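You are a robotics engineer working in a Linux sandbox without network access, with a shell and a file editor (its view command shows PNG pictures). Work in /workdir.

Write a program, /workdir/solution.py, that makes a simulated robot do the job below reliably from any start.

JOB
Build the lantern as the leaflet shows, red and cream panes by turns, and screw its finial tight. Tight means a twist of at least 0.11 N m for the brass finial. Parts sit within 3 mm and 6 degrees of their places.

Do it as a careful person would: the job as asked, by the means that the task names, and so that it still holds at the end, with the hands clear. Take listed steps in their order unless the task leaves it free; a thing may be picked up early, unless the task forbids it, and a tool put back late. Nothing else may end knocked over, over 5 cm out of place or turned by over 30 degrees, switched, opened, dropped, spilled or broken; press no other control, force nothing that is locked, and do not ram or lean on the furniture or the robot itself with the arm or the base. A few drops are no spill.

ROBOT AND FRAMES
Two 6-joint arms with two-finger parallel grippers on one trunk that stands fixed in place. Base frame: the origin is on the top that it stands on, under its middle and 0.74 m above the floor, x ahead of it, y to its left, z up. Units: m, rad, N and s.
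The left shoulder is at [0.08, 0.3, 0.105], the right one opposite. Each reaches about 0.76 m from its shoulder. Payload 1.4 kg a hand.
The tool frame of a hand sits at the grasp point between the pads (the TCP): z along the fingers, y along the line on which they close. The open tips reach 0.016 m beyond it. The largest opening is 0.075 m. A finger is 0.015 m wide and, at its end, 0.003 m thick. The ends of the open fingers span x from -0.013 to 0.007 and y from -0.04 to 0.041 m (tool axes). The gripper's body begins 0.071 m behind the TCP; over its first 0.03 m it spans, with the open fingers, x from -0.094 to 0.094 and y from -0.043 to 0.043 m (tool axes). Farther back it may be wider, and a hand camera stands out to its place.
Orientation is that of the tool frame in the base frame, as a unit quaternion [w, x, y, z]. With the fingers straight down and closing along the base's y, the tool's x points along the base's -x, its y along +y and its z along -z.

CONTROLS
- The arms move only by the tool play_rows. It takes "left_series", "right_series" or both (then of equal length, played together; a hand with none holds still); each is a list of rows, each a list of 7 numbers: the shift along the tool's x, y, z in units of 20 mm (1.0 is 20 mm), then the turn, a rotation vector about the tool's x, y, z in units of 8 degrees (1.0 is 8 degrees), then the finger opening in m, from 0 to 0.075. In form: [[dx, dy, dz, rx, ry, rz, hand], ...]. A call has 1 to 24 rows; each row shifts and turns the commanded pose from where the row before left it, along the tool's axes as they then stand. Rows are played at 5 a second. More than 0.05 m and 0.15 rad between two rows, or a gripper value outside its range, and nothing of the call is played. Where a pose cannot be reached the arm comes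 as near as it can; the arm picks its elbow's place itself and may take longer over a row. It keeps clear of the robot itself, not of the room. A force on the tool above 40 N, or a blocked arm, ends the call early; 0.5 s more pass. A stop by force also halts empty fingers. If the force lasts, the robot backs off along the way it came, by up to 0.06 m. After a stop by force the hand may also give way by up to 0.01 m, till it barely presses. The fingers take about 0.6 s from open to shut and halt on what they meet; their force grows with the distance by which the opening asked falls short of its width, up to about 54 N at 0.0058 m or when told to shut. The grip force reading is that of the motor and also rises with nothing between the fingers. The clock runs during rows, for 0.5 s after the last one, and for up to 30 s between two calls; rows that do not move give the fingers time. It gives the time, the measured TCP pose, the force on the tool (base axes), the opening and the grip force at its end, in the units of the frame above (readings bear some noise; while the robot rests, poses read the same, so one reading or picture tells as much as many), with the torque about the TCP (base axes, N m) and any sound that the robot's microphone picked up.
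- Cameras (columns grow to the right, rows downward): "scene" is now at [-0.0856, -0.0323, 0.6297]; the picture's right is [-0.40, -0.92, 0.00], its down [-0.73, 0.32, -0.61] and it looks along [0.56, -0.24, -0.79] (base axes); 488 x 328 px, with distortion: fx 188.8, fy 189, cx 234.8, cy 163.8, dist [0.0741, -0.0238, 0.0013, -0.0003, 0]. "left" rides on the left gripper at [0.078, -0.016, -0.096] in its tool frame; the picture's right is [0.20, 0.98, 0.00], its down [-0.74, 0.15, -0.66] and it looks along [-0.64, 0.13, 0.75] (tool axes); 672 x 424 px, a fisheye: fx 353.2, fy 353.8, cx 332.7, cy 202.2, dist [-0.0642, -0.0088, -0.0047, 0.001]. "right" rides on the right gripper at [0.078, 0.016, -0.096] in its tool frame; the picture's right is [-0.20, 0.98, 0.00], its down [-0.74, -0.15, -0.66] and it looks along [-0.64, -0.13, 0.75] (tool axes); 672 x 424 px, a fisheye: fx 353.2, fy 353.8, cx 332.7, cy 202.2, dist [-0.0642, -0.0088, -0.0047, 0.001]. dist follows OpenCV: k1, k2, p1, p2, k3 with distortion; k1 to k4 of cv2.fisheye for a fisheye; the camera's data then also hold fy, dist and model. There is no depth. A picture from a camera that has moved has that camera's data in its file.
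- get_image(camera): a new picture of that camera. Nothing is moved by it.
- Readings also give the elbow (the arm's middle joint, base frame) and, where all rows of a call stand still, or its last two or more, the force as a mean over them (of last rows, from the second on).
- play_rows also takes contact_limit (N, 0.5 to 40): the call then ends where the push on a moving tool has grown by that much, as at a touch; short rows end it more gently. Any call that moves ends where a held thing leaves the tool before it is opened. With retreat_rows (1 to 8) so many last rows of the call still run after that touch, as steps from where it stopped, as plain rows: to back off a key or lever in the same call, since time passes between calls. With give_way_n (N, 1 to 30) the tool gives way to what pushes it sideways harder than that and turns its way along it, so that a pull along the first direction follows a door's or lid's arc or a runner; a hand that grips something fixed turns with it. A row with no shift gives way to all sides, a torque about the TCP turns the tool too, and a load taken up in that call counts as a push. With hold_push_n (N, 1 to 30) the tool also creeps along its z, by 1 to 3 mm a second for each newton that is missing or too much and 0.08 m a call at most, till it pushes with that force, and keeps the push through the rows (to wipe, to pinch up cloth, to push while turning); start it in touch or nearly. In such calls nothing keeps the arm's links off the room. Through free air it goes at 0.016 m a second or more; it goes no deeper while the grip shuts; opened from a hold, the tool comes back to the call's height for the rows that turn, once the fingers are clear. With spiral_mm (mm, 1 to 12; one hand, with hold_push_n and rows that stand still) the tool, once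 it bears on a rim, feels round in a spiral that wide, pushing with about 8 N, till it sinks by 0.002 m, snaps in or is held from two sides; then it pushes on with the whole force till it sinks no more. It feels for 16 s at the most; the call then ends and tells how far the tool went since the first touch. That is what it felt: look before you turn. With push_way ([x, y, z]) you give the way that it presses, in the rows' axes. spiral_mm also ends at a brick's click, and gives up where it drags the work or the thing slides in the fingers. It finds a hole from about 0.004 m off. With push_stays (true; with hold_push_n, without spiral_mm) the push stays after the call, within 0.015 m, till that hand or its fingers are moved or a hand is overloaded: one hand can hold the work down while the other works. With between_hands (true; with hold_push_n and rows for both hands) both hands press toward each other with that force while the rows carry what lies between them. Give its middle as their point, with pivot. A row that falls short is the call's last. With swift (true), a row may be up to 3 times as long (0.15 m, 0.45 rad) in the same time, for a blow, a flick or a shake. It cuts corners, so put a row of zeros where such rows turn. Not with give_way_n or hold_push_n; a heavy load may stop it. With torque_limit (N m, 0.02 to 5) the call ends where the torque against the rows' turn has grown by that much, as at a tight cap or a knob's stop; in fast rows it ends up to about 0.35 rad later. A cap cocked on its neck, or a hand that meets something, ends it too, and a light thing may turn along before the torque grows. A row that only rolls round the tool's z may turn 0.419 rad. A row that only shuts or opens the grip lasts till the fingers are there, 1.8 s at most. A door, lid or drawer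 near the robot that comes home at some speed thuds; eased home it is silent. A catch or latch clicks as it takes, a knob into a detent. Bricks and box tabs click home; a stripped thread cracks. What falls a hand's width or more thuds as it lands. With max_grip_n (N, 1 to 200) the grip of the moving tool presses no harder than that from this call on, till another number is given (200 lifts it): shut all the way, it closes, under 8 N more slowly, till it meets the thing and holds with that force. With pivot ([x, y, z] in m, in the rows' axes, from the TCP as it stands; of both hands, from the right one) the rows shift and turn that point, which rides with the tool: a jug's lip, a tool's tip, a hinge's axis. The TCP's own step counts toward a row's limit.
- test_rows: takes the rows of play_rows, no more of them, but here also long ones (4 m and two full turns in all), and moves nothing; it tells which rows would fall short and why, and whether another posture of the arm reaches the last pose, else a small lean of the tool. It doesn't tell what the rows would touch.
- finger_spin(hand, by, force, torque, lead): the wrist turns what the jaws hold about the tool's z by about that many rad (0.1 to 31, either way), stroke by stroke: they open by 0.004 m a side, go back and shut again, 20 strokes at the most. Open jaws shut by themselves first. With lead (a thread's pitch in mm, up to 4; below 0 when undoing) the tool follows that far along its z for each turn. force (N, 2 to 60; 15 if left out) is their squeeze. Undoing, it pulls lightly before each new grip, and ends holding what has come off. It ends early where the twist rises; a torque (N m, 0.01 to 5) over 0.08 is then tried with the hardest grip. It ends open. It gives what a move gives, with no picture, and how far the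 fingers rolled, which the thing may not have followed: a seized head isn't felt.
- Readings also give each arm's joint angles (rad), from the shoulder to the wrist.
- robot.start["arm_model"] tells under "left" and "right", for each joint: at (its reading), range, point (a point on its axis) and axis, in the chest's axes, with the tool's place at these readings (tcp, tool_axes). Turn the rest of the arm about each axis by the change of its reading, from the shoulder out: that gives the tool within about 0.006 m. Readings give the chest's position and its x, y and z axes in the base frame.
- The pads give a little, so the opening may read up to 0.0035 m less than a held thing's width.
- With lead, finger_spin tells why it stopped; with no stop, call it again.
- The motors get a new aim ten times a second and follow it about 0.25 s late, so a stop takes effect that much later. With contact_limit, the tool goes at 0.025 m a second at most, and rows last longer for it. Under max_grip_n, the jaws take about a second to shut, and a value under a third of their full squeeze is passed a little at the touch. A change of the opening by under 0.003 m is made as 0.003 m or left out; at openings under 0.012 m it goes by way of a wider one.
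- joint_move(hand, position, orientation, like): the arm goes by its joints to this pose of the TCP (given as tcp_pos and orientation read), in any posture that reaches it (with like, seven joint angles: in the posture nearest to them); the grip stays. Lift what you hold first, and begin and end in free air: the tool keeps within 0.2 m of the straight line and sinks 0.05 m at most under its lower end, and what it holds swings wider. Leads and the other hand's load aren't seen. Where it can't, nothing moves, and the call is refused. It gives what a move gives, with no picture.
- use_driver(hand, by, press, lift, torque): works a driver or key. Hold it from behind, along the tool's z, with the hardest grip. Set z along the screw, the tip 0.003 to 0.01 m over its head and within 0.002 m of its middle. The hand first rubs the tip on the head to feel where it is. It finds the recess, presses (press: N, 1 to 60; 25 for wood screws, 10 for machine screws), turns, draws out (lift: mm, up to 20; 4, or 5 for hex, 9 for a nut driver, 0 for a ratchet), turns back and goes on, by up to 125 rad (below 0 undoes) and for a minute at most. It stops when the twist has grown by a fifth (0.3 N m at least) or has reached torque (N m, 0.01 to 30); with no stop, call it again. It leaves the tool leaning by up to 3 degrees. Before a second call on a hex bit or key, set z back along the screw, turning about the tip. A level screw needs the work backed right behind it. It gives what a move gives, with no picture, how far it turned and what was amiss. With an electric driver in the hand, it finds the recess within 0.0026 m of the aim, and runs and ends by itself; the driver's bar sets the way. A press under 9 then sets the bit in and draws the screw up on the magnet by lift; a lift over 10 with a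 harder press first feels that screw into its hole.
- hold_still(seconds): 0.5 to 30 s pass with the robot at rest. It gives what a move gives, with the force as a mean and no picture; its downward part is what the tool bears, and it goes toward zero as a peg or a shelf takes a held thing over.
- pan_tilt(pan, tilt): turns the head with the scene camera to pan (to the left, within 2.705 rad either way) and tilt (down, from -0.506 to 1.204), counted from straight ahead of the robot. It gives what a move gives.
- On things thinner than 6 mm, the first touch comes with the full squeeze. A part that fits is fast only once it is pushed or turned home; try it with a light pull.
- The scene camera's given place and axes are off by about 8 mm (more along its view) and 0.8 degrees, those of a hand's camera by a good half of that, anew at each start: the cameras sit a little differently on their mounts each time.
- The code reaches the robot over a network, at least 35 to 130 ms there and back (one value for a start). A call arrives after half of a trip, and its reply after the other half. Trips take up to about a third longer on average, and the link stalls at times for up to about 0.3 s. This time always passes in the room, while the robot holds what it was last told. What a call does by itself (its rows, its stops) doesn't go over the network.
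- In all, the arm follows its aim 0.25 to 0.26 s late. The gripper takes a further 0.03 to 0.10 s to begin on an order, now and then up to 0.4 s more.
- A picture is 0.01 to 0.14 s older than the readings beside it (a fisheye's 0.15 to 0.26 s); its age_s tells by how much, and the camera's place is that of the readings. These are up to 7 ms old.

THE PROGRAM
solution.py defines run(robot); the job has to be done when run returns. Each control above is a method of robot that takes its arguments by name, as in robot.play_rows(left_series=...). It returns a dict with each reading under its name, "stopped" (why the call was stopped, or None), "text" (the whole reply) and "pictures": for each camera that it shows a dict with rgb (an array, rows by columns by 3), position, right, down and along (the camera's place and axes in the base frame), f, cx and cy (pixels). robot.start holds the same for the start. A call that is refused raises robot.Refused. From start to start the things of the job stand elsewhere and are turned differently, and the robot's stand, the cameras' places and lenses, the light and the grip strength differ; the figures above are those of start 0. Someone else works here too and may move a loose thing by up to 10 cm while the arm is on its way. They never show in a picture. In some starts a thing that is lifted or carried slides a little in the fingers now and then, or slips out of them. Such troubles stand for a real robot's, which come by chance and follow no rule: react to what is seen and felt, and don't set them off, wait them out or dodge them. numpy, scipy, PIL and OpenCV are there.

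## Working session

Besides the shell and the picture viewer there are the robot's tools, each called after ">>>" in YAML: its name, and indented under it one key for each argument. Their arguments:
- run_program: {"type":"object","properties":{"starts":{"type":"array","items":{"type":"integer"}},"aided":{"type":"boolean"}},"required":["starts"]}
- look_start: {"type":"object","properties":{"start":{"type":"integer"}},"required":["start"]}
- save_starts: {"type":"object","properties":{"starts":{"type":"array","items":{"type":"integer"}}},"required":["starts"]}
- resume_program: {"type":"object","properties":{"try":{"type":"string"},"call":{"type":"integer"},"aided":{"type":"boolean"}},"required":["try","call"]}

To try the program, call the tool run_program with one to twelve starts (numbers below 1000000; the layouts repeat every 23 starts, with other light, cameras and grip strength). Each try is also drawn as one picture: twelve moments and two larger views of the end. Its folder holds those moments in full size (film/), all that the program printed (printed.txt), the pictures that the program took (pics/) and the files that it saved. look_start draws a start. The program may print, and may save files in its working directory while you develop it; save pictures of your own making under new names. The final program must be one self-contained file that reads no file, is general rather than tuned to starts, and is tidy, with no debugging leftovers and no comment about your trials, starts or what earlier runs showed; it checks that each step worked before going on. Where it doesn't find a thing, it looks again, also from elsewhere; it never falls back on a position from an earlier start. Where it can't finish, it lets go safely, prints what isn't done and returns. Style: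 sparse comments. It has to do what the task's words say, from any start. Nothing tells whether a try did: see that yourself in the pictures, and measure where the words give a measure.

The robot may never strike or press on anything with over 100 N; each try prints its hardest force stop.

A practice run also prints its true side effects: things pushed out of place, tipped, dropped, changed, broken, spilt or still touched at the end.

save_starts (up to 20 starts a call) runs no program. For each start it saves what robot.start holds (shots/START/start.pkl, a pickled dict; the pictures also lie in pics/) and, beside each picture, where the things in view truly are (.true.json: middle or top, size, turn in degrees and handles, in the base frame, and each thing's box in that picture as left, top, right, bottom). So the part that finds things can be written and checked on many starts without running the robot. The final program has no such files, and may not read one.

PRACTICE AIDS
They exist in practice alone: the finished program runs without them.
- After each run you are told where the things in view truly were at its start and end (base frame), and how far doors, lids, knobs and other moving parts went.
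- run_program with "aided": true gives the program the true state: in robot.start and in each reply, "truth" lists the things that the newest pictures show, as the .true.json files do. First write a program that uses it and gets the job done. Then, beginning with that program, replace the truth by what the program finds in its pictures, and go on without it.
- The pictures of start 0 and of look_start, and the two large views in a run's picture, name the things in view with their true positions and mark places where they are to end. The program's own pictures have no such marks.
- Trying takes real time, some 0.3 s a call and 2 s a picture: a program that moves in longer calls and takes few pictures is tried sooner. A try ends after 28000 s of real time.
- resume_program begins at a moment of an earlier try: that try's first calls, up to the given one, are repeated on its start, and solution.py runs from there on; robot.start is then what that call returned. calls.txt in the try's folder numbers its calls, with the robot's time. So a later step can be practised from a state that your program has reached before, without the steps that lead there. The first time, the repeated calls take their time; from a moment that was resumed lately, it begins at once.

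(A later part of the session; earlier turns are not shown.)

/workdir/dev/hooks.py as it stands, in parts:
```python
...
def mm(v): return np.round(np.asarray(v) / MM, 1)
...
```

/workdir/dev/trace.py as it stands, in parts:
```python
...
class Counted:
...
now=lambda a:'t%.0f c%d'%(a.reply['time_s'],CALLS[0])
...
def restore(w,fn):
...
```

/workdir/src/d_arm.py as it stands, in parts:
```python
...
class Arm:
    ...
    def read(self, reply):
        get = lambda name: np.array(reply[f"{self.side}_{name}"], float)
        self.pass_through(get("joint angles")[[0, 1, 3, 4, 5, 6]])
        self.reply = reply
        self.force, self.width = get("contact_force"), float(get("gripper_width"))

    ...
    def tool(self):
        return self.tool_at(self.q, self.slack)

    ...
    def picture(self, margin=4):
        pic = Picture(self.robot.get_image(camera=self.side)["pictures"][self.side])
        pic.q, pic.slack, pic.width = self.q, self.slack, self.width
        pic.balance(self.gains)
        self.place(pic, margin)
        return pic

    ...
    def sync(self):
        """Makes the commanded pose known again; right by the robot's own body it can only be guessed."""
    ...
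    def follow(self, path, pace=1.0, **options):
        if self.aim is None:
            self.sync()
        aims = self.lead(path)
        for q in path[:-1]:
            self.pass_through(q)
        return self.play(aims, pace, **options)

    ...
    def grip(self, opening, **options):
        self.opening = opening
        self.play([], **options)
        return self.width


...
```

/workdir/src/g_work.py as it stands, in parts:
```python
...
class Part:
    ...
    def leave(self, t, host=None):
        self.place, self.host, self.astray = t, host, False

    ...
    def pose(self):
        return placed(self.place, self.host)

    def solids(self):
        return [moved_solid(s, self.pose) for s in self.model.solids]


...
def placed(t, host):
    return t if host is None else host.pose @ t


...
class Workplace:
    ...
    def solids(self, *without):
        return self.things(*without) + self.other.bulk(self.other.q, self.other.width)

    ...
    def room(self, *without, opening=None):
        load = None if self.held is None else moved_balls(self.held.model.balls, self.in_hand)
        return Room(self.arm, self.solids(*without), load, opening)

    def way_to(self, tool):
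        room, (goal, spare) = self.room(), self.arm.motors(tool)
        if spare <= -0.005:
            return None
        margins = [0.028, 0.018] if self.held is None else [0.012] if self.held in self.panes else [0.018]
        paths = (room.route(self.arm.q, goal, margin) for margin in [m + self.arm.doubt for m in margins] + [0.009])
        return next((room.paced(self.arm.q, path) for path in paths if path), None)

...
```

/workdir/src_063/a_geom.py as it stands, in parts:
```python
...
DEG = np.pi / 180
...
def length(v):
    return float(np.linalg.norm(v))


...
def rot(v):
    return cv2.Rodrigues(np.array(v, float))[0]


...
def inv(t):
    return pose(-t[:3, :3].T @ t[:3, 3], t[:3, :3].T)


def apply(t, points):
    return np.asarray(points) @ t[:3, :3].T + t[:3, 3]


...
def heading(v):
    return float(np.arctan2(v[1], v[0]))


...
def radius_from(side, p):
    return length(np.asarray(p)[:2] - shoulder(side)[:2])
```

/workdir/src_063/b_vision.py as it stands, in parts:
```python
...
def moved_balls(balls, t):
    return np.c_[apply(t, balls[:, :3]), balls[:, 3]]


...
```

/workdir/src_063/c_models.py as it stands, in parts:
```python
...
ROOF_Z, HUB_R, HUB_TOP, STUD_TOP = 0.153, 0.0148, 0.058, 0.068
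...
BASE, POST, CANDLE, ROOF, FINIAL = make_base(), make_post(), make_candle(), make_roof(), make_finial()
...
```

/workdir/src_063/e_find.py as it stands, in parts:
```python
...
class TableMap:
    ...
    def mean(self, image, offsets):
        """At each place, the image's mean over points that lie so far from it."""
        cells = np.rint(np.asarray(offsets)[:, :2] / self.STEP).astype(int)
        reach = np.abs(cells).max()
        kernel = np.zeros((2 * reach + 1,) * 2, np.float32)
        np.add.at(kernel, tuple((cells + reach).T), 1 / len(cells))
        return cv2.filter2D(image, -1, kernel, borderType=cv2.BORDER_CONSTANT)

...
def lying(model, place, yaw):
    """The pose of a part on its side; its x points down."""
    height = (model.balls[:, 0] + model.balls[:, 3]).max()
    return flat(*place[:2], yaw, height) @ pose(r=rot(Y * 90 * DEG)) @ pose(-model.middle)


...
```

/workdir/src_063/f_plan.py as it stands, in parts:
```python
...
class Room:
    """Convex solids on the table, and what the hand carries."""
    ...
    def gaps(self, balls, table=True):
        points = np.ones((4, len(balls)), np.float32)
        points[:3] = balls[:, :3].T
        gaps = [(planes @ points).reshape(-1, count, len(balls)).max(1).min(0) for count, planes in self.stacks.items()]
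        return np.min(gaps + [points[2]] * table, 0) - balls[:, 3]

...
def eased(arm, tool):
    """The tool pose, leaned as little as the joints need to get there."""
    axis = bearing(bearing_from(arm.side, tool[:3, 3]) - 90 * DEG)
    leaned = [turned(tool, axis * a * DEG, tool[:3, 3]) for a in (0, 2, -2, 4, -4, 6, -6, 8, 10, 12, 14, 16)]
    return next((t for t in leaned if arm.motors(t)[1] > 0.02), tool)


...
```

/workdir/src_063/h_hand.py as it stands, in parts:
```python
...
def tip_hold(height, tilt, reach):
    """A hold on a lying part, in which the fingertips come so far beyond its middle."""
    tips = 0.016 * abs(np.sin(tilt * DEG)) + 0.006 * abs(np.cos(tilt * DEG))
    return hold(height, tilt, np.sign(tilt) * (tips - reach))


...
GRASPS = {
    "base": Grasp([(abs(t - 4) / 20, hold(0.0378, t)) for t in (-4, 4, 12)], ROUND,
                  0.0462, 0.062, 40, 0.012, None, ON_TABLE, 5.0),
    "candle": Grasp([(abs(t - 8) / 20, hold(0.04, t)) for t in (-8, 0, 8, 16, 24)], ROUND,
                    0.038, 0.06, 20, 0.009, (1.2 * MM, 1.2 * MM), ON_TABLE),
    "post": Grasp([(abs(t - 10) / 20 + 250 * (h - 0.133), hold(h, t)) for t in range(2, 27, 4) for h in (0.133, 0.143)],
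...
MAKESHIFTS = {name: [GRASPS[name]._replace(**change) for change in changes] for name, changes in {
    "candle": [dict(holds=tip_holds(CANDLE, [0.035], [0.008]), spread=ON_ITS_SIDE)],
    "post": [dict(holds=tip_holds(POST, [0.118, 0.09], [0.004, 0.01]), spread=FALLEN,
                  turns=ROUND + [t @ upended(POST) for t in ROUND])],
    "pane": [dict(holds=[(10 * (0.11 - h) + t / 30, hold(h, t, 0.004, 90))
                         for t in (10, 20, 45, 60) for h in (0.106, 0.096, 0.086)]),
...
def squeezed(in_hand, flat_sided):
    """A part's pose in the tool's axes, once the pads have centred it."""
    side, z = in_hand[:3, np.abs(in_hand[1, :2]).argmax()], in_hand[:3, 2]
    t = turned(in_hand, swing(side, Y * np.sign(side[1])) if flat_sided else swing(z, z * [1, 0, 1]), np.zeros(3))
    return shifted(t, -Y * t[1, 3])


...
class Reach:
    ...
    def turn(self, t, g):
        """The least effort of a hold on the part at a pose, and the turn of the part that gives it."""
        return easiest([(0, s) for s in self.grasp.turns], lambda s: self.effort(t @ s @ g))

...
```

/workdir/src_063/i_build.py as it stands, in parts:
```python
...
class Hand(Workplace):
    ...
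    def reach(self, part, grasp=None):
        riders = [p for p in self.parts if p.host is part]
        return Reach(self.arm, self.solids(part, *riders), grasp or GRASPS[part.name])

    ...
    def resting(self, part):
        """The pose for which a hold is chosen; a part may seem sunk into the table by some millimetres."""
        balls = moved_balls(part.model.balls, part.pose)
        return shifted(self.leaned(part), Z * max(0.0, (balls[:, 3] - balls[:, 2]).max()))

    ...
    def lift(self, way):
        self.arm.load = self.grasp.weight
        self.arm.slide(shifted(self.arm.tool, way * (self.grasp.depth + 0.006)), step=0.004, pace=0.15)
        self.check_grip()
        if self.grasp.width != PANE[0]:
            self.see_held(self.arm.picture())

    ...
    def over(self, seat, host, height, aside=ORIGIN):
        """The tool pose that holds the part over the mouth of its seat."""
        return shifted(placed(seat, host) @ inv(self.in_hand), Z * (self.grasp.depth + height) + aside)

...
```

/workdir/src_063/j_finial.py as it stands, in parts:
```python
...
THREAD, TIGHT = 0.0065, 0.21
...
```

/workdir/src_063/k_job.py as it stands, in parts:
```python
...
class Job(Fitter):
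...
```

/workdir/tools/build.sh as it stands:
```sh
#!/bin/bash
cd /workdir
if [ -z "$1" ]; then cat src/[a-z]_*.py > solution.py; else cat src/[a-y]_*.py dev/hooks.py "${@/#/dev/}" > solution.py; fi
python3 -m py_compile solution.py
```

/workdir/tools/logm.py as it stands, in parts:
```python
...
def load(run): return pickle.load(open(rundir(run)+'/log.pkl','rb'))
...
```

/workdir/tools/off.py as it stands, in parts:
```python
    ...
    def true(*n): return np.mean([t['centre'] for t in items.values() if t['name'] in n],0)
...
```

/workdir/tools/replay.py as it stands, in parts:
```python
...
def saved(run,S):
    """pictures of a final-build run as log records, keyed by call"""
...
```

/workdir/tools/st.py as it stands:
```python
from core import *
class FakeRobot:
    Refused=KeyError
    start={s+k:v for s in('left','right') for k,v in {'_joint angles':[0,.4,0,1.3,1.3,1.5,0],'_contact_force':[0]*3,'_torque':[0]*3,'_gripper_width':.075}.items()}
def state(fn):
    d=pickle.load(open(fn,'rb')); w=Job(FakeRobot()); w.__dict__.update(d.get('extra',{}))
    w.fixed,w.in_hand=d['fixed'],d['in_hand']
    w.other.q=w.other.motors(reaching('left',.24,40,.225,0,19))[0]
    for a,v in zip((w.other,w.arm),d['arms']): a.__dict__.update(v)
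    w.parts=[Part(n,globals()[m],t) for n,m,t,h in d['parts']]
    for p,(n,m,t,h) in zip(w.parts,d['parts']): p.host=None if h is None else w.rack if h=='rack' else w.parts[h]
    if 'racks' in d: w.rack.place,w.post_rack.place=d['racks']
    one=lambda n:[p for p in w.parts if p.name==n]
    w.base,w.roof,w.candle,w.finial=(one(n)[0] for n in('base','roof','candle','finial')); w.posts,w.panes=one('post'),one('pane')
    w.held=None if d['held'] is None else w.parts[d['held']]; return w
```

```bash
cd /workdir; grep -h -A4 "TAKE finial" runs/*/trace.txt | grep -E "TAKE|taken" | paste - - | awk '{print $0}' | cut -c1-140 | tail -60
cat > dev/p25.py <<'EOF'
def probe(robot):
    robot=Counted(robot); w=Job(robot); restore(w,'/workdir/dev/s94_c747.pkl'); arm=w.arm
    w.left_holds=w.roof; w.grasp=grasp=GRASPS['finial']; part=w.finial
    def fin(tag):
        arm.picture(); u=[t for t in arm.truth or [] if t['name']=='brass finial']
        print(tag,now(arm),'w',arm.width,arm.reply['right_grip_force'],'tool',mm(arm.tool[:3,3]),'F',arm.force,[(t['centre'],mm(apply(inv(arm.tool),t['centre'])),t['yaw'],t['tilt']) for t in u])
    fin('start'); arm.sync()
    print(arm.grip(0,max_grip_n=grasp.force,rest=6)); fin('gripped')
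    w.held,w.in_hand=part,squeezed(inv(arm.tool)@part.pose,False); w.lift(Z); fin('lifted')
    seat=pose(Z*(HUB_TOP+THREAD)); turn=w.reach(part,grasp).turn(placed(seat,w.roof),inv(w.in_hand))[1]
    steps=w.way_to(eased(arm,w.over(seat@turn,w.roof,.005,.008*Z)))
    for q in steps[:12]:
        ok=arm.follow([q],pace=.3); fin('step %s %s'%(ok,arm.reply['stopped']))
        if not ok: break
EOF
tools/build.sh trace.py fin.py p25.py
```

```text
TAKE finial [ 346.5 -464.4] tilt 90 h 0.014 t843 c660	  taken  0.0237 26.4
TAKE finial [ 336.4 -452.6] tilt 64 h 0.016 t876 c683	  taken  0.0237 25.9
TAKE finial [ 346.5 -464.4] tilt 90 h 0.014 t849 c683	  taken  0.0237 26.2
TAKE finial [ 336.6 -451.4] tilt 58 h 0.017 t905 c704	  taken  0.0237 26.2
TAKE finial [ 346.5 -464.4] tilt 90 h 0.014 t849 c683	  taken  0.0237 26.3
TAKE finial [ 335.4 -457.7] tilt 52 h 0.017 t936 c703	  taken  0.0237 25.2
TAKE finial [ 225.7 -597. ] tilt 64 h 0.017 t1200 c1050	  taken  0.0251 26.6
TAKE finial [ 386.4 -491.6] tilt 52 h 0.017 t773 c628	  taken  0.0236 26.2
TAKE finial [ 410.5 -460.1] tilt 52 h 0.017 t893 c762	  taken  0.0234 25.8
TAKE finial [ 280.9 -508.6] tilt 90 h 0.014 t1070 c955	  taken  0.0238 25.8
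TAKE finial [ 286.7 -473.6] tilt 52 h 0.017 t1157 c975	  taken  0.0235 26.1
TAKE finial [ 214.  -486.5] tilt 58 h 0.017 t1395 c1003	  taken  0.0235 28.2
TAKE finial [ 279.7 -513.7] tilt 90 h 0.014 t1237 c849	  taken  0.0238 28.5
TAKE finial [ 282.1 -527.1] tilt 52 h 0.017 t1326 c869	  taken  0.0235 28.0
TAKE finial [ 430.2 -490.3] tilt 64 h 0.017 t1161 c908	  taken  0.0235 27.3
TAKE finial [ 386.4 -455.3] tilt 52 h 0.017 t1039 c745	  taken  0.0235 27.0
TAKE finial [ 386.3 -491.6] tilt 52 h 0.017 t841 c623	  taken  0.0236 26.2
TAKE finial [ 412.8 -483.8] tilt 90 h 0.014 t1493 c1289	  taken  0.0237 25.6
TAKE finial [ 361.7 -469.6] tilt 52 h 0.017 t1576 c1308	  taken  0.0237 26.4
TAKE finial [ 376.4 -631.2] tilt -90 h 0.014 w 25 lean 90 t1320 c816	  taken  0.0236 25.9
TAKE finial [ 118.7 -522.5] tilt 52 h 0.017 w 25 lean 90 t1397 c839	  taken  0.0235 30.9
TAKE finial [ 146.5 -600.7] tilt 52 h 0.017 w 25 lean 90 t1452 c868	  taken  0.0235 30.8
TAKE finial [ 346.5 -463.9] tilt -90 h 0.014 w 25 lean 90 t1358 c845	  taken  0.0236 26.7
TAKE finial [ 454.6 -206. ] tilt 58 h 0.017 w 25 lean 90 t1431 c868	  taken  0.0235 31.8
TAKE finial [ 355.  -430.5] tilt -90 h 0.014 w 25 lean 91 t1084 c790	  taken  0.0238 28.3
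TAKE finial [ 453.3 -206. ] tilt 64 h 0.017 w 25 lean 90 t1148 c811	  taken  0.0235 27.9
TAKE finial [ 342.  -576.5] tilt 52 h 0.017 w 25 lean 90 t1267 c789	  taken  0.0236 26.1
```

>>> resume_program:
  try: "063_start94"
  call: 747
  aided: true

```text
start 94: the program ran to its end; ended at 1197 s after 31 calls; force stops 0; side effects: ln roof is still touched; ln finial is still touched; picture: runs/066_start94/film.png
truly, at the start (base frame, m): lantern base middle [0.409, -0.203, 0.016], turned 83.0 degrees; electric candle middle [0.261, -0.203, 0.033], turned -155.0 degrees; lantern post middle [0.207, 0.069, 0.075], turned -90.0 degrees; red silk pane middle [0.227, -0.382, 0.069], turned -90.0 degrees; lantern post middle [0.207, 0.023, 0.075], turned -90.0 degrees; cream silk pane middle [0.362, -0.382, 0.069], turned -90.0 degrees; lantern post middle [0.207, -0.023, 0.075], turned -90.0 degrees; red silk pane middle [0.272, -0.382, 0.069], turned -90.0 degrees; lantern post middle [0.253, 0.069, 0.075], turned -90.0 degrees; cream silk pane middle [0.407, -0.382, 0.069], turned -90.0 degrees; lantern post middle [0.253, 0.023, 0.075], turned -90.0 degrees; red silk pane middle [0.317, -0.382, 0.069], turned -90.0 degrees; lantern post middle [0.253, -0.023, 0.075], turned -90.0 degrees; cream silk pane middle [0.452, -0.382, 0.069], turned -90.0 degrees; lantern roof middle [0.399, 0.027, 0.034], turned -99.0 degrees; model leg middle [0.367, 0.348, 0.033], turned -90.0 degrees
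truly, at the end (base frame, m): lantern base middle [0.292, -0.2, 0.016], turned 84.0 degrees; electric candle middle [0.292, -0.2, 0.051], turned -176.0 degrees; lantern post middle [0.235, -0.158, 0.092], turned -141.0 degrees; red silk pane middle [0.231, -0.194, 0.084], turned 84.0 degrees; lantern post middle [0.301, -0.129, 0.092], turned -112.0 degrees; cream silk pane middle [0.255, -0.25, 0.084], turned -37.0 degrees; red silk pane middle [0.317, -0.258, 0.084], turned 23.0 degrees; lantern post middle [0.227, -0.229, 0.092], turned -127.0 degrees; cream silk pane middle [0.267, -0.144, 0.084], turned 24.0 degrees; lantern post middle [0.285, -0.272, 0.092], turned -142.0 degrees; lantern post middle [0.351, -0.243, 0.092], turned -141.0 degrees; cream silk pane middle [0.354, -0.208, 0.084], turned 83.0 degrees; lantern roof middle [0.294, -0.201, 0.188], turned -96.0 degrees; brass finial middle [0.427, -0.256, 0.158], turned -169.0 degrees; lantern leaflet middle [0.62, -0.177, 0.133], turned -90.0 degrees; model table middle [0.25, 0.168, 0.012], turned -90.0 degrees
start t1160 c748 w 0.0475 0.0 tool [ 427.8 -245.    18.6] F [-2.3 -0.2 -0.1] [([0.417, -0.258, 0.012], array([-11.1, -14.2,   2.1]), -163.0, 90)]
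0.0235
gripped t1164 c751 w 0.0235 26.6 tool [ 428.2 -245.4   18.4] F [-1.  -0.2 -0.4] [([0.417, -0.258, 0.012], array([-10.6, -14.5,   2.2]), -162.0, 90)]
lifted t1167 c754 w 0.0235 26.6 tool [ 429.8 -245.5   26. ] F [ 0.   0.3 -1.2] [([0.418, -0.258, 0.019], array([-10.6, -15. ,   2.9]), -162.0, 90)]
step True None t1177 c756 w 0.0235 26.0 tool [ 430.8 -245.6   27.2] F [-0.8 -0.4 -2.6] [([0.419, -0.259, 0.02], array([-11.4, -15.3,   2.7]), -162.0, 90)]
step True None t1179 c758 w 0.0235 26.6 tool [ 430.8 -245.6   32. ] F [ 0.  -0.1 -1.9] [([0.419, -0.259, 0.024], array([-11.8, -15.3,   3.4]), -162.0, 90)]
step True None t1180 c760 w 0.0235 26.9 tool [ 430.9 -245.6   34.2] F [ 0.2 -0.1 -2.5] [([0.418, -0.259, 0.027], array([-11.2, -16.2,   2.9]), -162.0, 90)]
step True None t1182 c762 w 0.0235 26.3 tool [ 427.8 -244.8   35.4] F [ 3.8 -0.6 -0.3] [([0.416, -0.258, 0.029], array([-10.9, -15.2,   2.1]), -162.0, 90)]
step True None t1184 c764 w 0.0235 26.1 tool [ 436.6 -247.6   49.8] F [ 0.2  1.  -2. ] [([0.425, -0.26, 0.043], array([ -9.8, -15.3,   2.3]), -164.0, 89)]
step True None t1186 c766 w 0.0235 26.4 tool [ 439.9 -248.1   70.5] F [ 3.9 -0.8 -0.5] [([0.429, -0.262, 0.064], array([ -9.9, -16. ,   0.8]), -167.0, 86)]
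step True None t1188 c768 w 0.0235 26.8 tool [ 443.6 -251.5   88.1] F [ 0.7 -0.7 -0.8] [([0.432, -0.264, 0.082], array([ -7.6, -16.5,   0.5]), -169.0, 83)]
step True None t1190 c770 w 0.0235 26.5 tool [ 446.7 -251.2  107.2] F [ 2.8 -0.9  0.2] [([0.436, -0.266, 0.101], array([ -9.1, -17. ,  -0.8]), -170.0, 81)]
step True None t1191 c772 w 0.0235 26.6 tool [ 447.9 -253.1  110.7] F [ 1.9  0.3 -0.8] [([0.437, -0.266, 0.105], array([ -7.1, -16.3,  -0.8]), -170.0, 80)]
step True None t1193 c774 w 0.0235 26.3 tool [ 447.4 -253.   111.6] F [-0.3 -0.7 -1.7] [([0.437, -0.267, 0.105], array([ -8.5, -16.6,  -0.1]), -171.0, 80)]
step True None t1195 c776 w 0.0235 26.4 tool [ 441.6 -246.7  141.5] F [ 3.2 -0.6  0.5] [([0.432, -0.261, 0.136], array([ -6.7, -16.7,  -1.6]), -170.0, 74)]
step True None t1197 c778 w 0.0235 26.4 tool [ 435.8 -241.9  162.3] F [ 2.2 -0.9  0.1] [([0.427, -0.256, 0.158], array([ -5.3, -16.1,  -2.7]), -169.0, 70)]
```

```bash
cd /workdir; cat > dev/p25.py <<'EOF'
def probe(robot):
    E=eval(open('/workdir/dev/exp.txt').read())
    robot=Counted(robot); w=Job(robot); restore(w,'/workdir/dev/s94_c747.pkl'); arm=w.arm
    w.left_holds=w.roof; w.grasp=grasp=GRASPS['finial']; part=w.finial
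    def fin(tag):
        arm.picture(); u=[t for t in arm.truth or [] if t['name']=='brass finial']
        print(tag,now(arm),'w',arm.width,arm.reply['right_grip_force'],'tool',mm(arm.tool[:3,3]),'F',arm.force,[(t['centre'],mm(apply(inv(arm.tool),t['centre'])),t['yaw'],t['tilt']) for t in u])
    arm.sync()
    if E.get('wait'): robot.hold_still(seconds=E['wait'])
    arm.grip(0,max_grip_n=E.get('force',30),rest=6)
    w.held,w.in_hand=part,squeezed(inv(arm.tool)@part.pose,False); w.lift(Z); fin('lifted')
    seat=pose(Z*(HUB_TOP+THREAD)); turn=w.reach(part,grasp).turn(placed(seat,w.roof),inv(w.in_hand))[1]
    steps=w.way_to(eased(arm,w.over(seat@turn,w.roof,.005,.008*Z)))
    n=E.get('first',0)
    if n: ok=arm.follow(steps[:n],pace=E.get('pace0',1)); fin('first %s %s'%(ok,arm.reply['stopped']))
    ok=arm.follow(steps[n:E.get('last',99)],pace=E.get('pace',1)); fin('after %s %s'%(ok,arm.reply['stopped']))
EOF
echo "dict(wait=3.3)" > dev/exp.txt
tools/build.sh trace.py fin.py p25.py
```

```text
(no output)
```

>>> resume_program:
  try: "063_start94"
  call: 747
  aided: true

```text
start 94: the program ran to its end; ended at 1190 s after 9 calls; force stops 0; side effects: ln roof is still touched; ln finial is still touched; picture: runs/067_start94/film.png
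truly, at the start (base frame, m): lantern base middle [0.409, -0.203, 0.016], turned 83.0 degrees; electric candle middle [0.261, -0.203, 0.033], turned -155.0 degrees; lantern post middle [0.207, 0.069, 0.075], turned -90.0 degrees; red silk pane middle [0.227, -0.382, 0.069], turned -90.0 degrees; lantern post middle [0.207, 0.023, 0.075], turned -90.0 degrees; cream silk pane middle [0.362, -0.382, 0.069], turned -90.0 degrees; lantern post middle [0.207, -0.023, 0.075], turned -90.0 degrees; red silk pane middle [0.272, -0.382, 0.069], turned -90.0 degrees; lantern post middle [0.253, 0.069, 0.075], turned -90.0 degrees; cream silk pane middle [0.407, -0.382, 0.069], turned -90.0 degrees; lantern post middle [0.253, 0.023, 0.075], turned -90.0 degrees; red silk pane middle [0.317, -0.382, 0.069], turned -90.0 degrees; lantern post middle [0.253, -0.023, 0.075], turned -90.0 degrees; cream silk pane middle [0.452, -0.382, 0.069], turned -90.0 degrees; lantern roof middle [0.399, 0.027, 0.034], turned -99.0 degrees; model leg middle [0.367, 0.348, 0.033], turned -90.0 degrees
truly, at the end (base frame, m): lantern base middle [0.292, -0.2, 0.016], turned 84.0 degrees; electric candle middle [0.292, -0.2, 0.051], turned -176.0 degrees; lantern post middle [0.235, -0.158, 0.092], turned -141.0 degrees; red silk pane middle [0.231, -0.194, 0.084], turned 84.0 degrees; lantern post middle [0.301, -0.129, 0.092], turned -112.0 degrees; cream silk pane middle [0.255, -0.25, 0.084], turned -37.0 degrees; red silk pane middle [0.317, -0.258, 0.084], turned 23.0 degrees; lantern post middle [0.227, -0.229, 0.092], turned -127.0 degrees; cream silk pane middle [0.267, -0.144, 0.084], turned 24.0 degrees; lantern post middle [0.285, -0.272, 0.092], turned -142.0 degrees; lantern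 post middle [0.351, -0.243, 0.092], turned -141.0 degrees; cream silk pane middle [0.354, -0.208, 0.084], turned 83.0 degrees; lantern roof middle [0.294, -0.201, 0.188], turned -96.0 degrees; brass finial middle [0.291, -0.201, 0.256], turned -134.0 degrees; model table middle [0.25, 0.168, 0.012], turned -90.0 degrees; model cushion middle [0.345, 0.168, 0.007], turned -90.0 degrees
lifted t1170 c753 w 0.0235 25.7 tool [ 429.7 -245.5   26.3] F [ 0.4  0.5 -1.2] [([0.418, -0.258, 0.019], array([-10.8, -14.9,   3.2]), -162.0, 90)]
after True None t1190 c756 w 0.0235 25.4 tool [ 298.2 -195.   252.7] F [ 0.9 -0.1  1.1] [([0.291, -0.201, 0.256], array([ 0.9, -2.6, -9.5]), -134.0, 1)]
```

```bash
cd /workdir; for d in src_043 src_047 src_050 src_052 src_056 src_058; do echo == $d; grep -h -A14 "def free_spots" $d/*.py | head -18; done; ls shots | tr '\n' ' '; python3 - <<'EOF'
import json,glob
for s in sorted(map(int,__import__('os').listdir('/workdir/shots'))):
    T={}
    for f in glob.glob(f'/workdir/shots/{s}/pics/*.true.json'):
        d=json.load(open(f)); d=d if isinstance(d,list) else d.get('things',d.get('truth'))
        for t in d: T.setdefault(t['name'],t)
    g=lambda n:(T[n]['centre'][:2],T[n]['yaw']) if n in T else None
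    print(s,s%23,'fin',g('brass finial'),'pane',g('red silk pane'))
EOF
```

```text
== src_043
    def free_spots(self, part, poses_at):
        """(cost, pose) choices of free places on the table; poses_at gives the part's poses at a place and bearing."""
        room, options = Room(self.arm, self.solids(part)), []
        for radius, around in itertools.product(np.arange(0.2, 0.45, 0.035), np.arange(-80, 75, 8) * DEG):
            p = shoulder("right") * [1, 1, 0] + radius * bearing(around)
            outwards = self.rack.pose[1, 3] - p[1]
            cost = 8 * length((p - self.arm.tool[:3, 3])[:2]) + 40 * max(0.0, outwards)
            for t in poses_at(p, around) if outwards < 0.11 else ():
                clear = room.gaps(moved_balls(part.model.balls, t), table=False).min()
                if clear > 0.012:
                    options.append((cost + 150 * max(0.0, 0.035 - clear), t))
        return options

    def upright_spots(self, part):
        yaws = range(0, 180, 30) if part.name == "pane" else [0]
== src_047
    def free_spots(self, part, poses_at):
        """(cost, pose) choices of free places on the table; poses_at gives the part's poses at a place and bearing."""
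        room, options = Room(self.arm, self.solids(part)), []
        for radius, around in itertools.product(np.arange(0.2, 0.45, 0.035), np.arange(-80, 75, 8) * DEG):
            p = shoulder("right") * [1, 1, 0] + radius * bearing(around)
            outwards = self.rack.pose[1, 3] - p[1]
            cost = 8 * length((p - self.arm.tool[:3, 3])[:2]) + 40 * max(0.0, outwards)
            for t in poses_at(p, around) if outwards < 0.11 else ():
                clear = room.gaps(moved_balls(part.model.balls, t), table=False).min()
                if clear > 0.012:
                    options.append((cost + 150 * max(0.0, 0.035 - clear), t))
        return options

    def upright_spots(self, part):
        yaws = range(0, 180, 30) if part.name == "pane" else [0]
== src_050
    def free_spots(self, part, poses_at):
        """(cost, pose) choices of free places on the table; poses_at gives the part's poses at a place and bearing."""
        room, options = Room(self.arm, self.solids(part)), []
        for radius, around in itertools.product(np.arange(0.2, 0.45, 0.035), np.arange(-80, 75, 8) * DEG):
            p = shoulder("right") * [1, 1, 0] + radius * bearing(around)
            outwards = self.rack.pose[1, 3] - p[1]
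            cost = 8 * length((p - self.arm.tool[:3, 3])[:2]) + 40 * max(0.0, outwards)
            for t in poses_at(p, around) if outwards < 0.11 else ():
                clear = room.gaps(moved_balls(part.model.balls, t), table=False).min()
                if clear > 0.012:
                    options.append((cost + 150 * max(0.0, 0.035 - clear), t))
        return options

    def upright_spots(self, part):
        yaws = range(0, 180, 30) if part.name == "pane" else [0]
== src_052
    def free_spots(self, part, poses_at):
        """(cost, pose) choices of free places on the table; poses_at gives the part's poses at a place and bearing."""
        room, options = Room(self.arm, self.solids(part)), []
        for radius, around in itertools.product(np.arange(0.2, 0.45, 0.035), np.arange(-80, 75, 8) * DEG):
            p = shoulder("right") * [1, 1, 0] + radius * bearing(around)
            outwards = self.rack.pose[1, 3] - p[1]
            cost = 8 * length((p - self.arm.tool[:3, 3])[:2]) + 40 * max(0.0, outwards)
            for t in poses_at(p, around) if outwards < 0.11 else ():
                clear = room.gaps(moved_balls(part.model.balls, t), table=False).min()
                if clear > 0.012:
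                    options.append((cost + 150 * max(0.0, 0.035 - clear), t))
        return options

    def upright_spots(self, part):
        yaws = range(0, 180, 30) if part.name == "pane" else [0]
== src_056
    def free_spots(self, part, poses_at):
        """(cost, pose) choices of free places on the table; poses_at gives the part's poses at a place and bearing."""
        room, options = Room(self.arm, self.solids(part)), []
        for radius, around in itertools.product(np.arange(0.2, 0.45, 0.035), np.arange(-80, 75, 8) * DEG):
            p = shoulder("right") * [1, 1, 0] + radius * bearing(around)
            outwards = self.rack.pose[1, 3] - p[1]
            cost = 8 * length((p - self.arm.tool[:3, 3])[:2]) + 40 * max(0.0, outwards)
            for t in poses_at(p, around) if outwards < 0.11 else ():
                clear = room.gaps(moved_balls(part.model.balls, t), table=False).min()
                if clear > 0.012:
                    options.append((cost + 150 * max(0.0, 0.035 - clear), t))
        return options

    def upright_spots(self, part):
        yaws = range(0, 180, 30) if part.name == "pane" else [0]
== src_058
    def free_spots(self, part, poses_at):
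        """(cost, pose) choices of free places on the table; poses_at gives the part's poses at a place and bearing."""
        room, options = Room(self.arm, self.solids(part)), []
        for radius, around in itertools.product(np.arange(0.2, 0.45, 0.035), np.arange(-80, 75, 8) * DEG):
            p = shoulder("right") * [1, 1, 0] + radius * bearing(around)
            outwards = self.rack.pose[1, 3] - p[1]
            cost = 8 * length((p - self.arm.tool[:3, 3])[:2]) + 40 * max(0.0, outwards)
            for t in poses_at(p, around) if outwards < 0.11 else ():
                clear = room.gaps(moved_balls(part.model.balls, t), table=False).min()
                if clear > 0.012:
                    options.append((cost + 150 * max(0.0, 0.035 - clear), t))
        return options

    def upright_spots(self, part):
        yaws = range(0, 180, 30) if part.name == "pane" else [0]
0 106 107 108 11 115 14 15 16 17 2 24 27 3 46 48 49 5 50 51 53 54 55 61 64 65 66 68 7 71 72 73 74 76 77 79 8 84 89 93 94 95 96 97 99 0 0 fin ([0.34, -0.464], -85.0) pane ([0.227, -0.382], -90.0)
2 2 fin ([0.412, -0.493], -87.0) pane ([0.227, -0.382], -90.0)
3 3 fin ([0.383, -0.504], -41.0) pane ([0.227, -0.382], -90.0)
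5 5 fin ([0.396, -0.481], -38.0) pane ([0.227, -0.382], -90.0)
7 7 fin ([0.277, -0.491], -167.0) pane ([0.227, -0.382], -90.0)
8 8 fin ([0.237, -0.494], -103.0) pane ([0.227, -0.382], -90.0)
11 11 fin ([0.241, -0.577], 46.0) pane ([0.227, -0.482], -90.0)
14 14 fin ([0.276, -0.492], -149.0) pane ([0.227, -0.382], -90.0)
15 15 fin ([0.382, -0.618], -72.0) pane ([0.177, -0.532], -90.0)
16 16 fin ([0.41, -0.501], -60.0) pane ([0.227, -0.382], -90.0)
17 17 fin ([0.337, -0.423], 57.0) pane ([0.227, -0.332], -90.0)
24 1 fin ([0.432, -0.474], -171.0) pane ([0.227, -0.382], -90.0)
27 4 fin ([0.366, -0.474], -16.0) pane ([0.227, -0.382], -90.0)
46 0 fin ([0.34, -0.464], -85.0) pane ([0.227, -0.382], -90.0)
48 2 fin None pane ([0.227, -0.382], -90.0)
49 3 fin ([0.383, -0.504], -41.0) pane ([0.227, -0.382], -90.0)
50 4 fin ([0.366, -0.474], -16.0) pane ([0.227, -0.382], -90.0)
51 5 fin ([0.396, -0.481], -38.0) pane ([0.227, -0.382], -90.0)
53 7 fin ([0.277, -0.491], -167.0) pane ([0.227, -0.382], -90.0)
54 8 fin ([0.237, -0.494], -103.0) pane ([0.227, -0.382], -90.0)
55 9 fin ([0.328, -0.586], -70.0) pane ([0.227, -0.482], -90.0)
61 15 fin ([0.382, -0.618], -72.0) pane ([0.177, -0.532], -90.0)
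64 18 fin None pane ([0.227, -0.382], -90.0)
65 19 fin ([0.383, -0.502], -79.0) pane ([0.227, -0.382], -90.0)
66 20 fin None pane ([0.227, -0.382], -90.0)
68 22 fin None pane ([0.227, -0.382], -90.0)
71 2 fin None pane ([0.227, -0.382], -90.0)
72 3 fin ([0.383, -0.504], -41.0) pane ([0.227, -0.382], -90.0)
73 4 fin ([0.366, -0.474], -16.0) pane ([0.227, -0.382], -90.0)
74 5 fin ([0.396, -0.481], -38.0) pane ([0.227, -0.382], -90.0)
76 7 fin ([0.277, -0.491], -167.0) pane ([0.227, -0.382], -90.0)
77 8 fin ([0.237, -0.494], -103.0) pane ([0.227, -0.382], -90.0)
79 10 fin ([0.254, -0.489], -108.0) pane ([0.227, -0.382], -90.0)
84 15 fin ([0.382, -0.618], -72.0) pane ([0.177, -0.532], -90.0)
89 20 fin None pane ([0.227, -0.382], -90.0)
93 1 fin ([0.432, -0.474], -171.0) pane ([0.227, -0.382], -90.0)
94 2 fin None pane ([0.227, -0.382], -90.0)
95 3 fin ([0.383, -0.504], -41.0) pane ([0.227, -0.382], -90.0)
96 4 fin ([0.366, -0.474], -16.0) pane ([0.227, -0.382], -90.0)
97 5 fin ([0.396, -0.481], -38.0) pane ([0.227, -0.382], -90.0)
99 7 fin ([0.277, -0.491], -167.0) pane ([0.227, -0.382], -90.0)
106 14 fin ([0.276, -0.492], -149.0) pane ([0.227, -0.382], -90.0)
107 15 fin ([0.382, -0.618], -72.0) pane ([0.177, -0.532], -90.0)
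108 16 fin ([0.41, -0.501], -60.0) pane ([0.227, -0.382], -90.0)
115 0 fin ([0.34, -0.464], -85.0) pane ([0.227, -0.382], -90.0)
```

View /workdir/runs/063_start94/film.png

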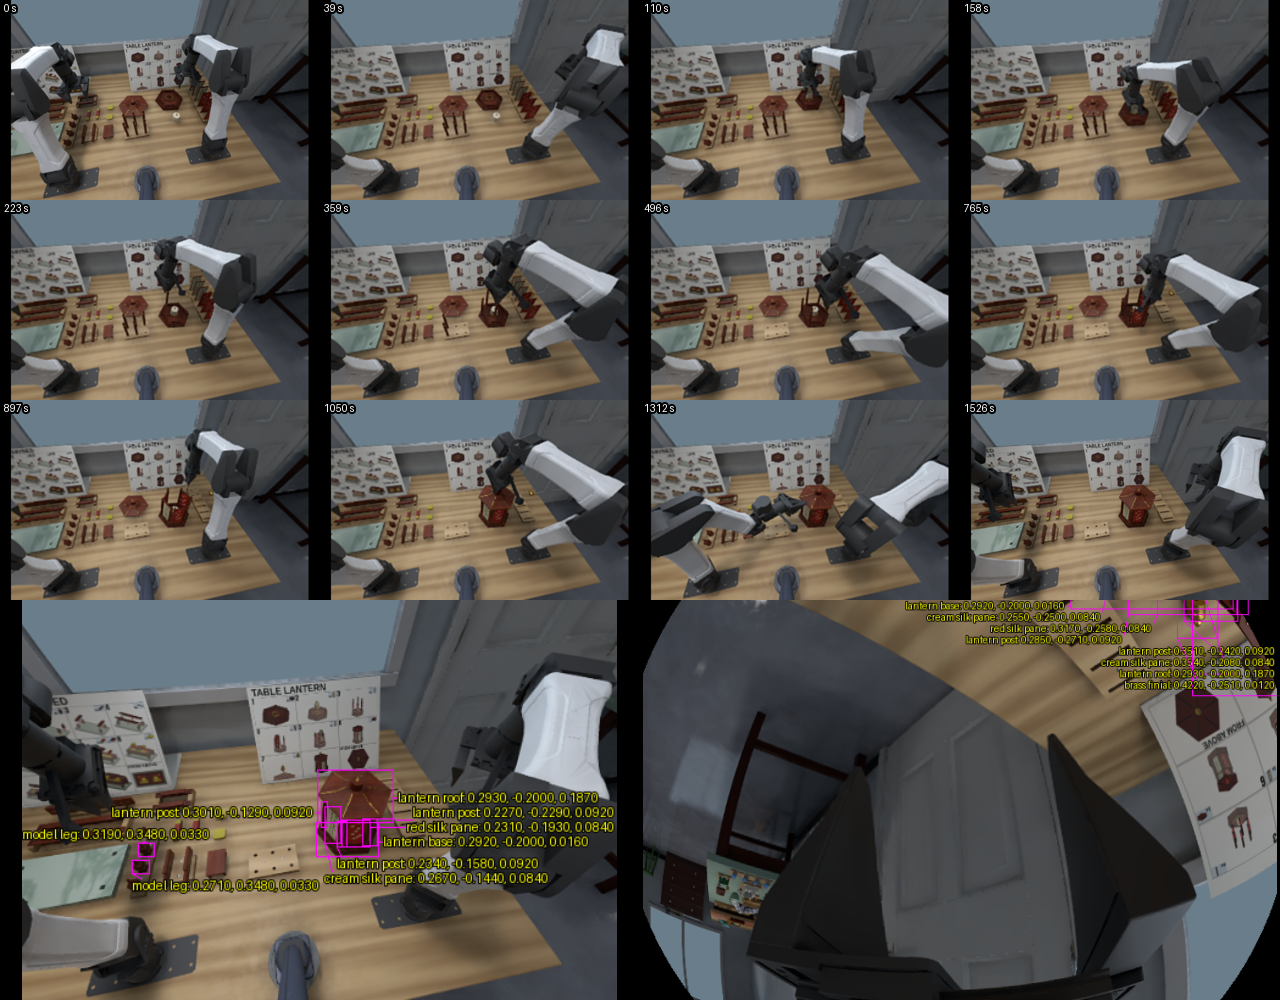

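```bash
cd /workdir; cat > /tmp/t29.py <<'EOF'
import sys; sys.path.insert(0,'/workdir/tools')
from st import *
import time
np.set_printoptions(precision=3,suppress=True,linewidth=180)
w=state('/workdir/dev/s94_c747.pkl'); w.other.doubt=0; w.other.width=.005
import json
from replay import saved
w.other.q=saved(63,94)[770]['q']; w.left_holds=w.roof; arm=w.arm; part=w.finial
G=GRASPS['finial']; M=MAKESHIFTS['finial'][0]
def skewed(skews,tilts,opening,h=.016):
    return G._replace(opening=opening,holds=[(0,pose(Z*h,rot(X*s*DEG))@tip_hold(0,k*t,.007)) for s in skews for t in tilts for k in(1,-1)])
A=skewed((30,-30),(62,76,90,104,118),.05); B=skewed((60,-60),(62,76,90,104,118),.056,.019); C=skewed((90,),(62,76,90,104,118),.058,.0207)
def anyhold(g):
    r=w.reach(part,g); t=w.resting(part)
    return any(r.turn(t,h)[0]<np.inf for _,h in g.holds)
if __name__=='__main__':
  rng=np.random.default_rng(int(sys.argv[1])); room=Room(arm,w.solids(part)); res=[]; t0=time.time()
  while len(res)<70:
    p=np.r_[rng.uniform(.1,.52),rng.uniform(-.5,-.02),0]; t=lying(FINIAL,p,rng.uniform(0,6.28))
    if room.gaps(moved_balls(FINIAL.balls,t),table=False).min()<0 or length(p[:2]-[.08,-.3])<.07: continue
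    part.leave(t); ok=anyhold(M); r=[ok]+[ok or anyhold(g) for g in(A,B,C)]
    res.append(r)
    if not ok: print(p[:2],'d %.3f'%length((p-w.base.pose[:3,3])[:2]),'rad %.2f'%radius_from('right',p),'yaw %.0f'%(heading(t[:3,2])/DEG),r)
  res=np.array(res); print(res.mean(0),res.any(1).mean(),time.time()-t0)
EOF
cd tools; (python3 /tmp/t29.py 1 > /tmp/o1.txt 2>&1 &) ; python3 /tmp/t29.py 2 > /tmp/o2.txt 2>&1; sleep 5; cat /tmp/o1.txt /tmp/o2.txt
```

```text
[ 0.315 -0.044] d 0.148 rad 0.36 yaw 52 [False, False, False, False]
[ 0.112 -0.138] d 0.201 rad 0.17 yaw -166 [False, True, False, False]
[ 0.218 -0.267] d 0.116 rad 0.16 yaw -7 [False, False, True, False]
[ 0.504 -0.152] d 0.202 rad 0.47 yaw -165 [False, False, False, False]
[ 0.216 -0.423] d 0.248 rad 0.20 yaw -11 [False, True, True, True]
[ 0.426 -0.206] d 0.121 rad 0.38 yaw -30 [False, True, True, False]
[ 0.162 -0.107] d 0.167 rad 0.22 yaw -114 [False, False, False, False]
[ 0.19  -0.193] d 0.115 rad 0.17 yaw -70 [False, False, False, False]
[ 0.447 -0.075] d 0.183 rad 0.45 yaw -122 [False, True, True, True]
[ 0.203 -0.131] d 0.119 rad 0.22 yaw 76 [False, False, False, False]
[ 0.102 -0.374] d 0.273 rad 0.09 yaw 152 [False, False, True, False]
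[ 0.518 -0.383] d 0.286 rad 0.47 yaw 92 [False, False, False, True]
[ 0.346 -0.097] d 0.103 rad 0.35 yaw -99 [False, False, False, False]
[ 0.253 -0.285] d 0.107 rad 0.19 yaw 132 [False, False, False, False]
[ 0.508 -0.128] d 0.212 rad 0.48 yaw -75 [False, False, False, False]
[ 0.419 -0.213] d 0.115 rad 0.37 yaw -30 [False, True, True, False]
[ 0.39 -0.26] d 0.108 rad 0.33 yaw 28 [False, False, True, False]
[ 0.505 -0.307] d 0.231 rad 0.45 yaw 106 [False, False, True, True]
[ 0.179 -0.312] d 0.175 rad 0.12 yaw 83 [False, True, True, False]
[ 0.453 -0.313] d 0.191 rad 0.39 yaw -9 [False, False, True, True]
[ 0.185 -0.026] d 0.205 rad 0.30 yaw -87 [False, False, False, False]
[ 0.307 -0.034] d 0.158 rad 0.36 yaw 103 [False, False, False, False]
[ 0.288 -0.322] d 0.131 rad 0.23 yaw 172 [False, False, False, True]
[ 0.462 -0.148] d 0.162 rad 0.43 yaw -143 [False, True, True, True]
[ 0.221 -0.124] d 0.108 rad 0.24 yaw 90 [False, False, False, False]
[ 0.132 -0.038] d 0.232 rad 0.27 yaw -166 [False, False, False, False]
[ 0.165 -0.255] d 0.155 rad 0.11 yaw 52 [False, True, False, True]
[ 0.501 -0.118] d 0.209 rad 0.48 yaw -118 [False, False, True, False]
[ 0.15  -0.327] d 0.207 rad 0.09 yaw 34 [False, False, True, True]
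[ 0.191 -0.301] d 0.159 rad 0.13 yaw 167 [False, True, True, False]
[ 0.505 -0.138] d 0.206 rad 0.47 yaw 122 [False, False, False, False]
[ 0.489 -0.201] d 0.184 rad 0.44 yaw 42 [False, True, True, False]
[ 0.148 -0.276] d 0.179 rad 0.09 yaw 33 [False, False, True, False]
[0.529 0.671 0.757 0.657] 0.8142857142857143 31.21806287765503
[ 0.21  -0.357] d 0.191 rad 0.16 yaw -67 [False, False, True, False]
[ 0.139 -0.212] d 0.168 rad 0.12 yaw -98 [False, False, False, False]
[ 0.366 -0.036] d 0.167 rad 0.40 yaw -114 [False, False, True, False]
[ 0.315 -0.072] d 0.120 rad 0.34 yaw -81 [False, False, False, False]
[ 0.234 -0.056] d 0.153 rad 0.30 yaw 169 [False, False, False, False]
[ 0.185 -0.075] d 0.168 rad 0.26 yaw -115 [False, False, False, False]
[ 0.284 -0.072] d 0.122 rad 0.32 yaw -139 [False, False, False, False]
[ 0.292 -0.069] d 0.123 rad 0.33 yaw -59 [False, False, False, False]
[ 0.415 -0.224] d 0.114 rad 0.36 yaw -138 [False, False, True, False]
[ 0.313 -0.037] d 0.155 rad 0.36 yaw 82 [False, False, False, False]
[ 0.224 -0.055] d 0.159 rad 0.30 yaw -78 [False, False, False, False]
[ 0.512 -0.286] d 0.227 rad 0.45 yaw 115 [False, False, True, False]
[ 0.504 -0.471] d 0.343 rad 0.48 yaw 75 [False, False, True, True]
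[ 0.178 -0.281] d 0.156 rad 0.12 yaw -119 [False, True, True, False]
[ 0.122 -0.031] d 0.244 rad 0.28 yaw -139 [False, False, False, False]
[ 0.136 -0.378] d 0.252 rad 0.11 yaw -137 [False, True, True, False]
[ 0.262 -0.286] d 0.104 rad 0.20 yaw -70 [False, False, False, False]
[ 0.101 -0.065] d 0.240 rad 0.24 yaw -119 [False, False, False, False]
[ 0.391 -0.072] d 0.147 rad 0.40 yaw 87 [False, False, True, False]
[ 0.164 -0.313] d 0.186 rad 0.11 yaw -155 [False, False, True, False]
[ 0.503 -0.159] d 0.200 rad 0.47 yaw -94 [False, False, False, False]
[ 0.509 -0.371] d 0.271 rad 0.45 yaw 93 [False, False, True, True]
[ 0.409 -0.077] d 0.155 rad 0.41 yaw 40 [False, False, True, True]
[ 0.504 -0.493] d 0.361 rad 0.48 yaw -76 [False, False, True, False]
[ 0.219 -0.266] d 0.114 rad 0.16 yaw -39 [False, False, False, False]
[ 0.18  -0.273] d 0.150 rad 0.12 yaw 65 [False, True, True, True]
[ 0.509 -0.334] d 0.248 rad 0.45 yaw -118 [False, False, True, False]
[ 0.165 -0.292] d 0.173 rad 0.10 yaw -145 [False, False, True, False]
[ 0.202 -0.247] d 0.118 rad 0.15 yaw 153 [False, False, False, False]
[ 0.125 -0.361] d 0.248 rad 0.09 yaw 116 [False, True, False, False]
[ 0.176 -0.146] d 0.137 rad 0.19 yaw 65 [False, False, False, False]
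[ 0.151 -0.109] d 0.175 rad 0.21 yaw -113 [False, False, False, False]
[ 0.354 -0.06 ] d 0.140 rad 0.38 yaw -29 [False, False, False, False]
[ 0.23  -0.282] d 0.118 rad 0.17 yaw -101 [False, False, True, False]
[ 0.5   -0.127] d 0.205 rad 0.47 yaw 47 [False, True, True, True]
[ 0.254 -0.073] d 0.129 rad 0.30 yaw 117 [False, False, False, False]
[ 0.139 -0.15 ] d 0.172 rad 0.17 yaw 39 [False, False, True, False]
[0.471 0.543 0.729 0.543] 0.7428571428571429 38.51830554008484
```

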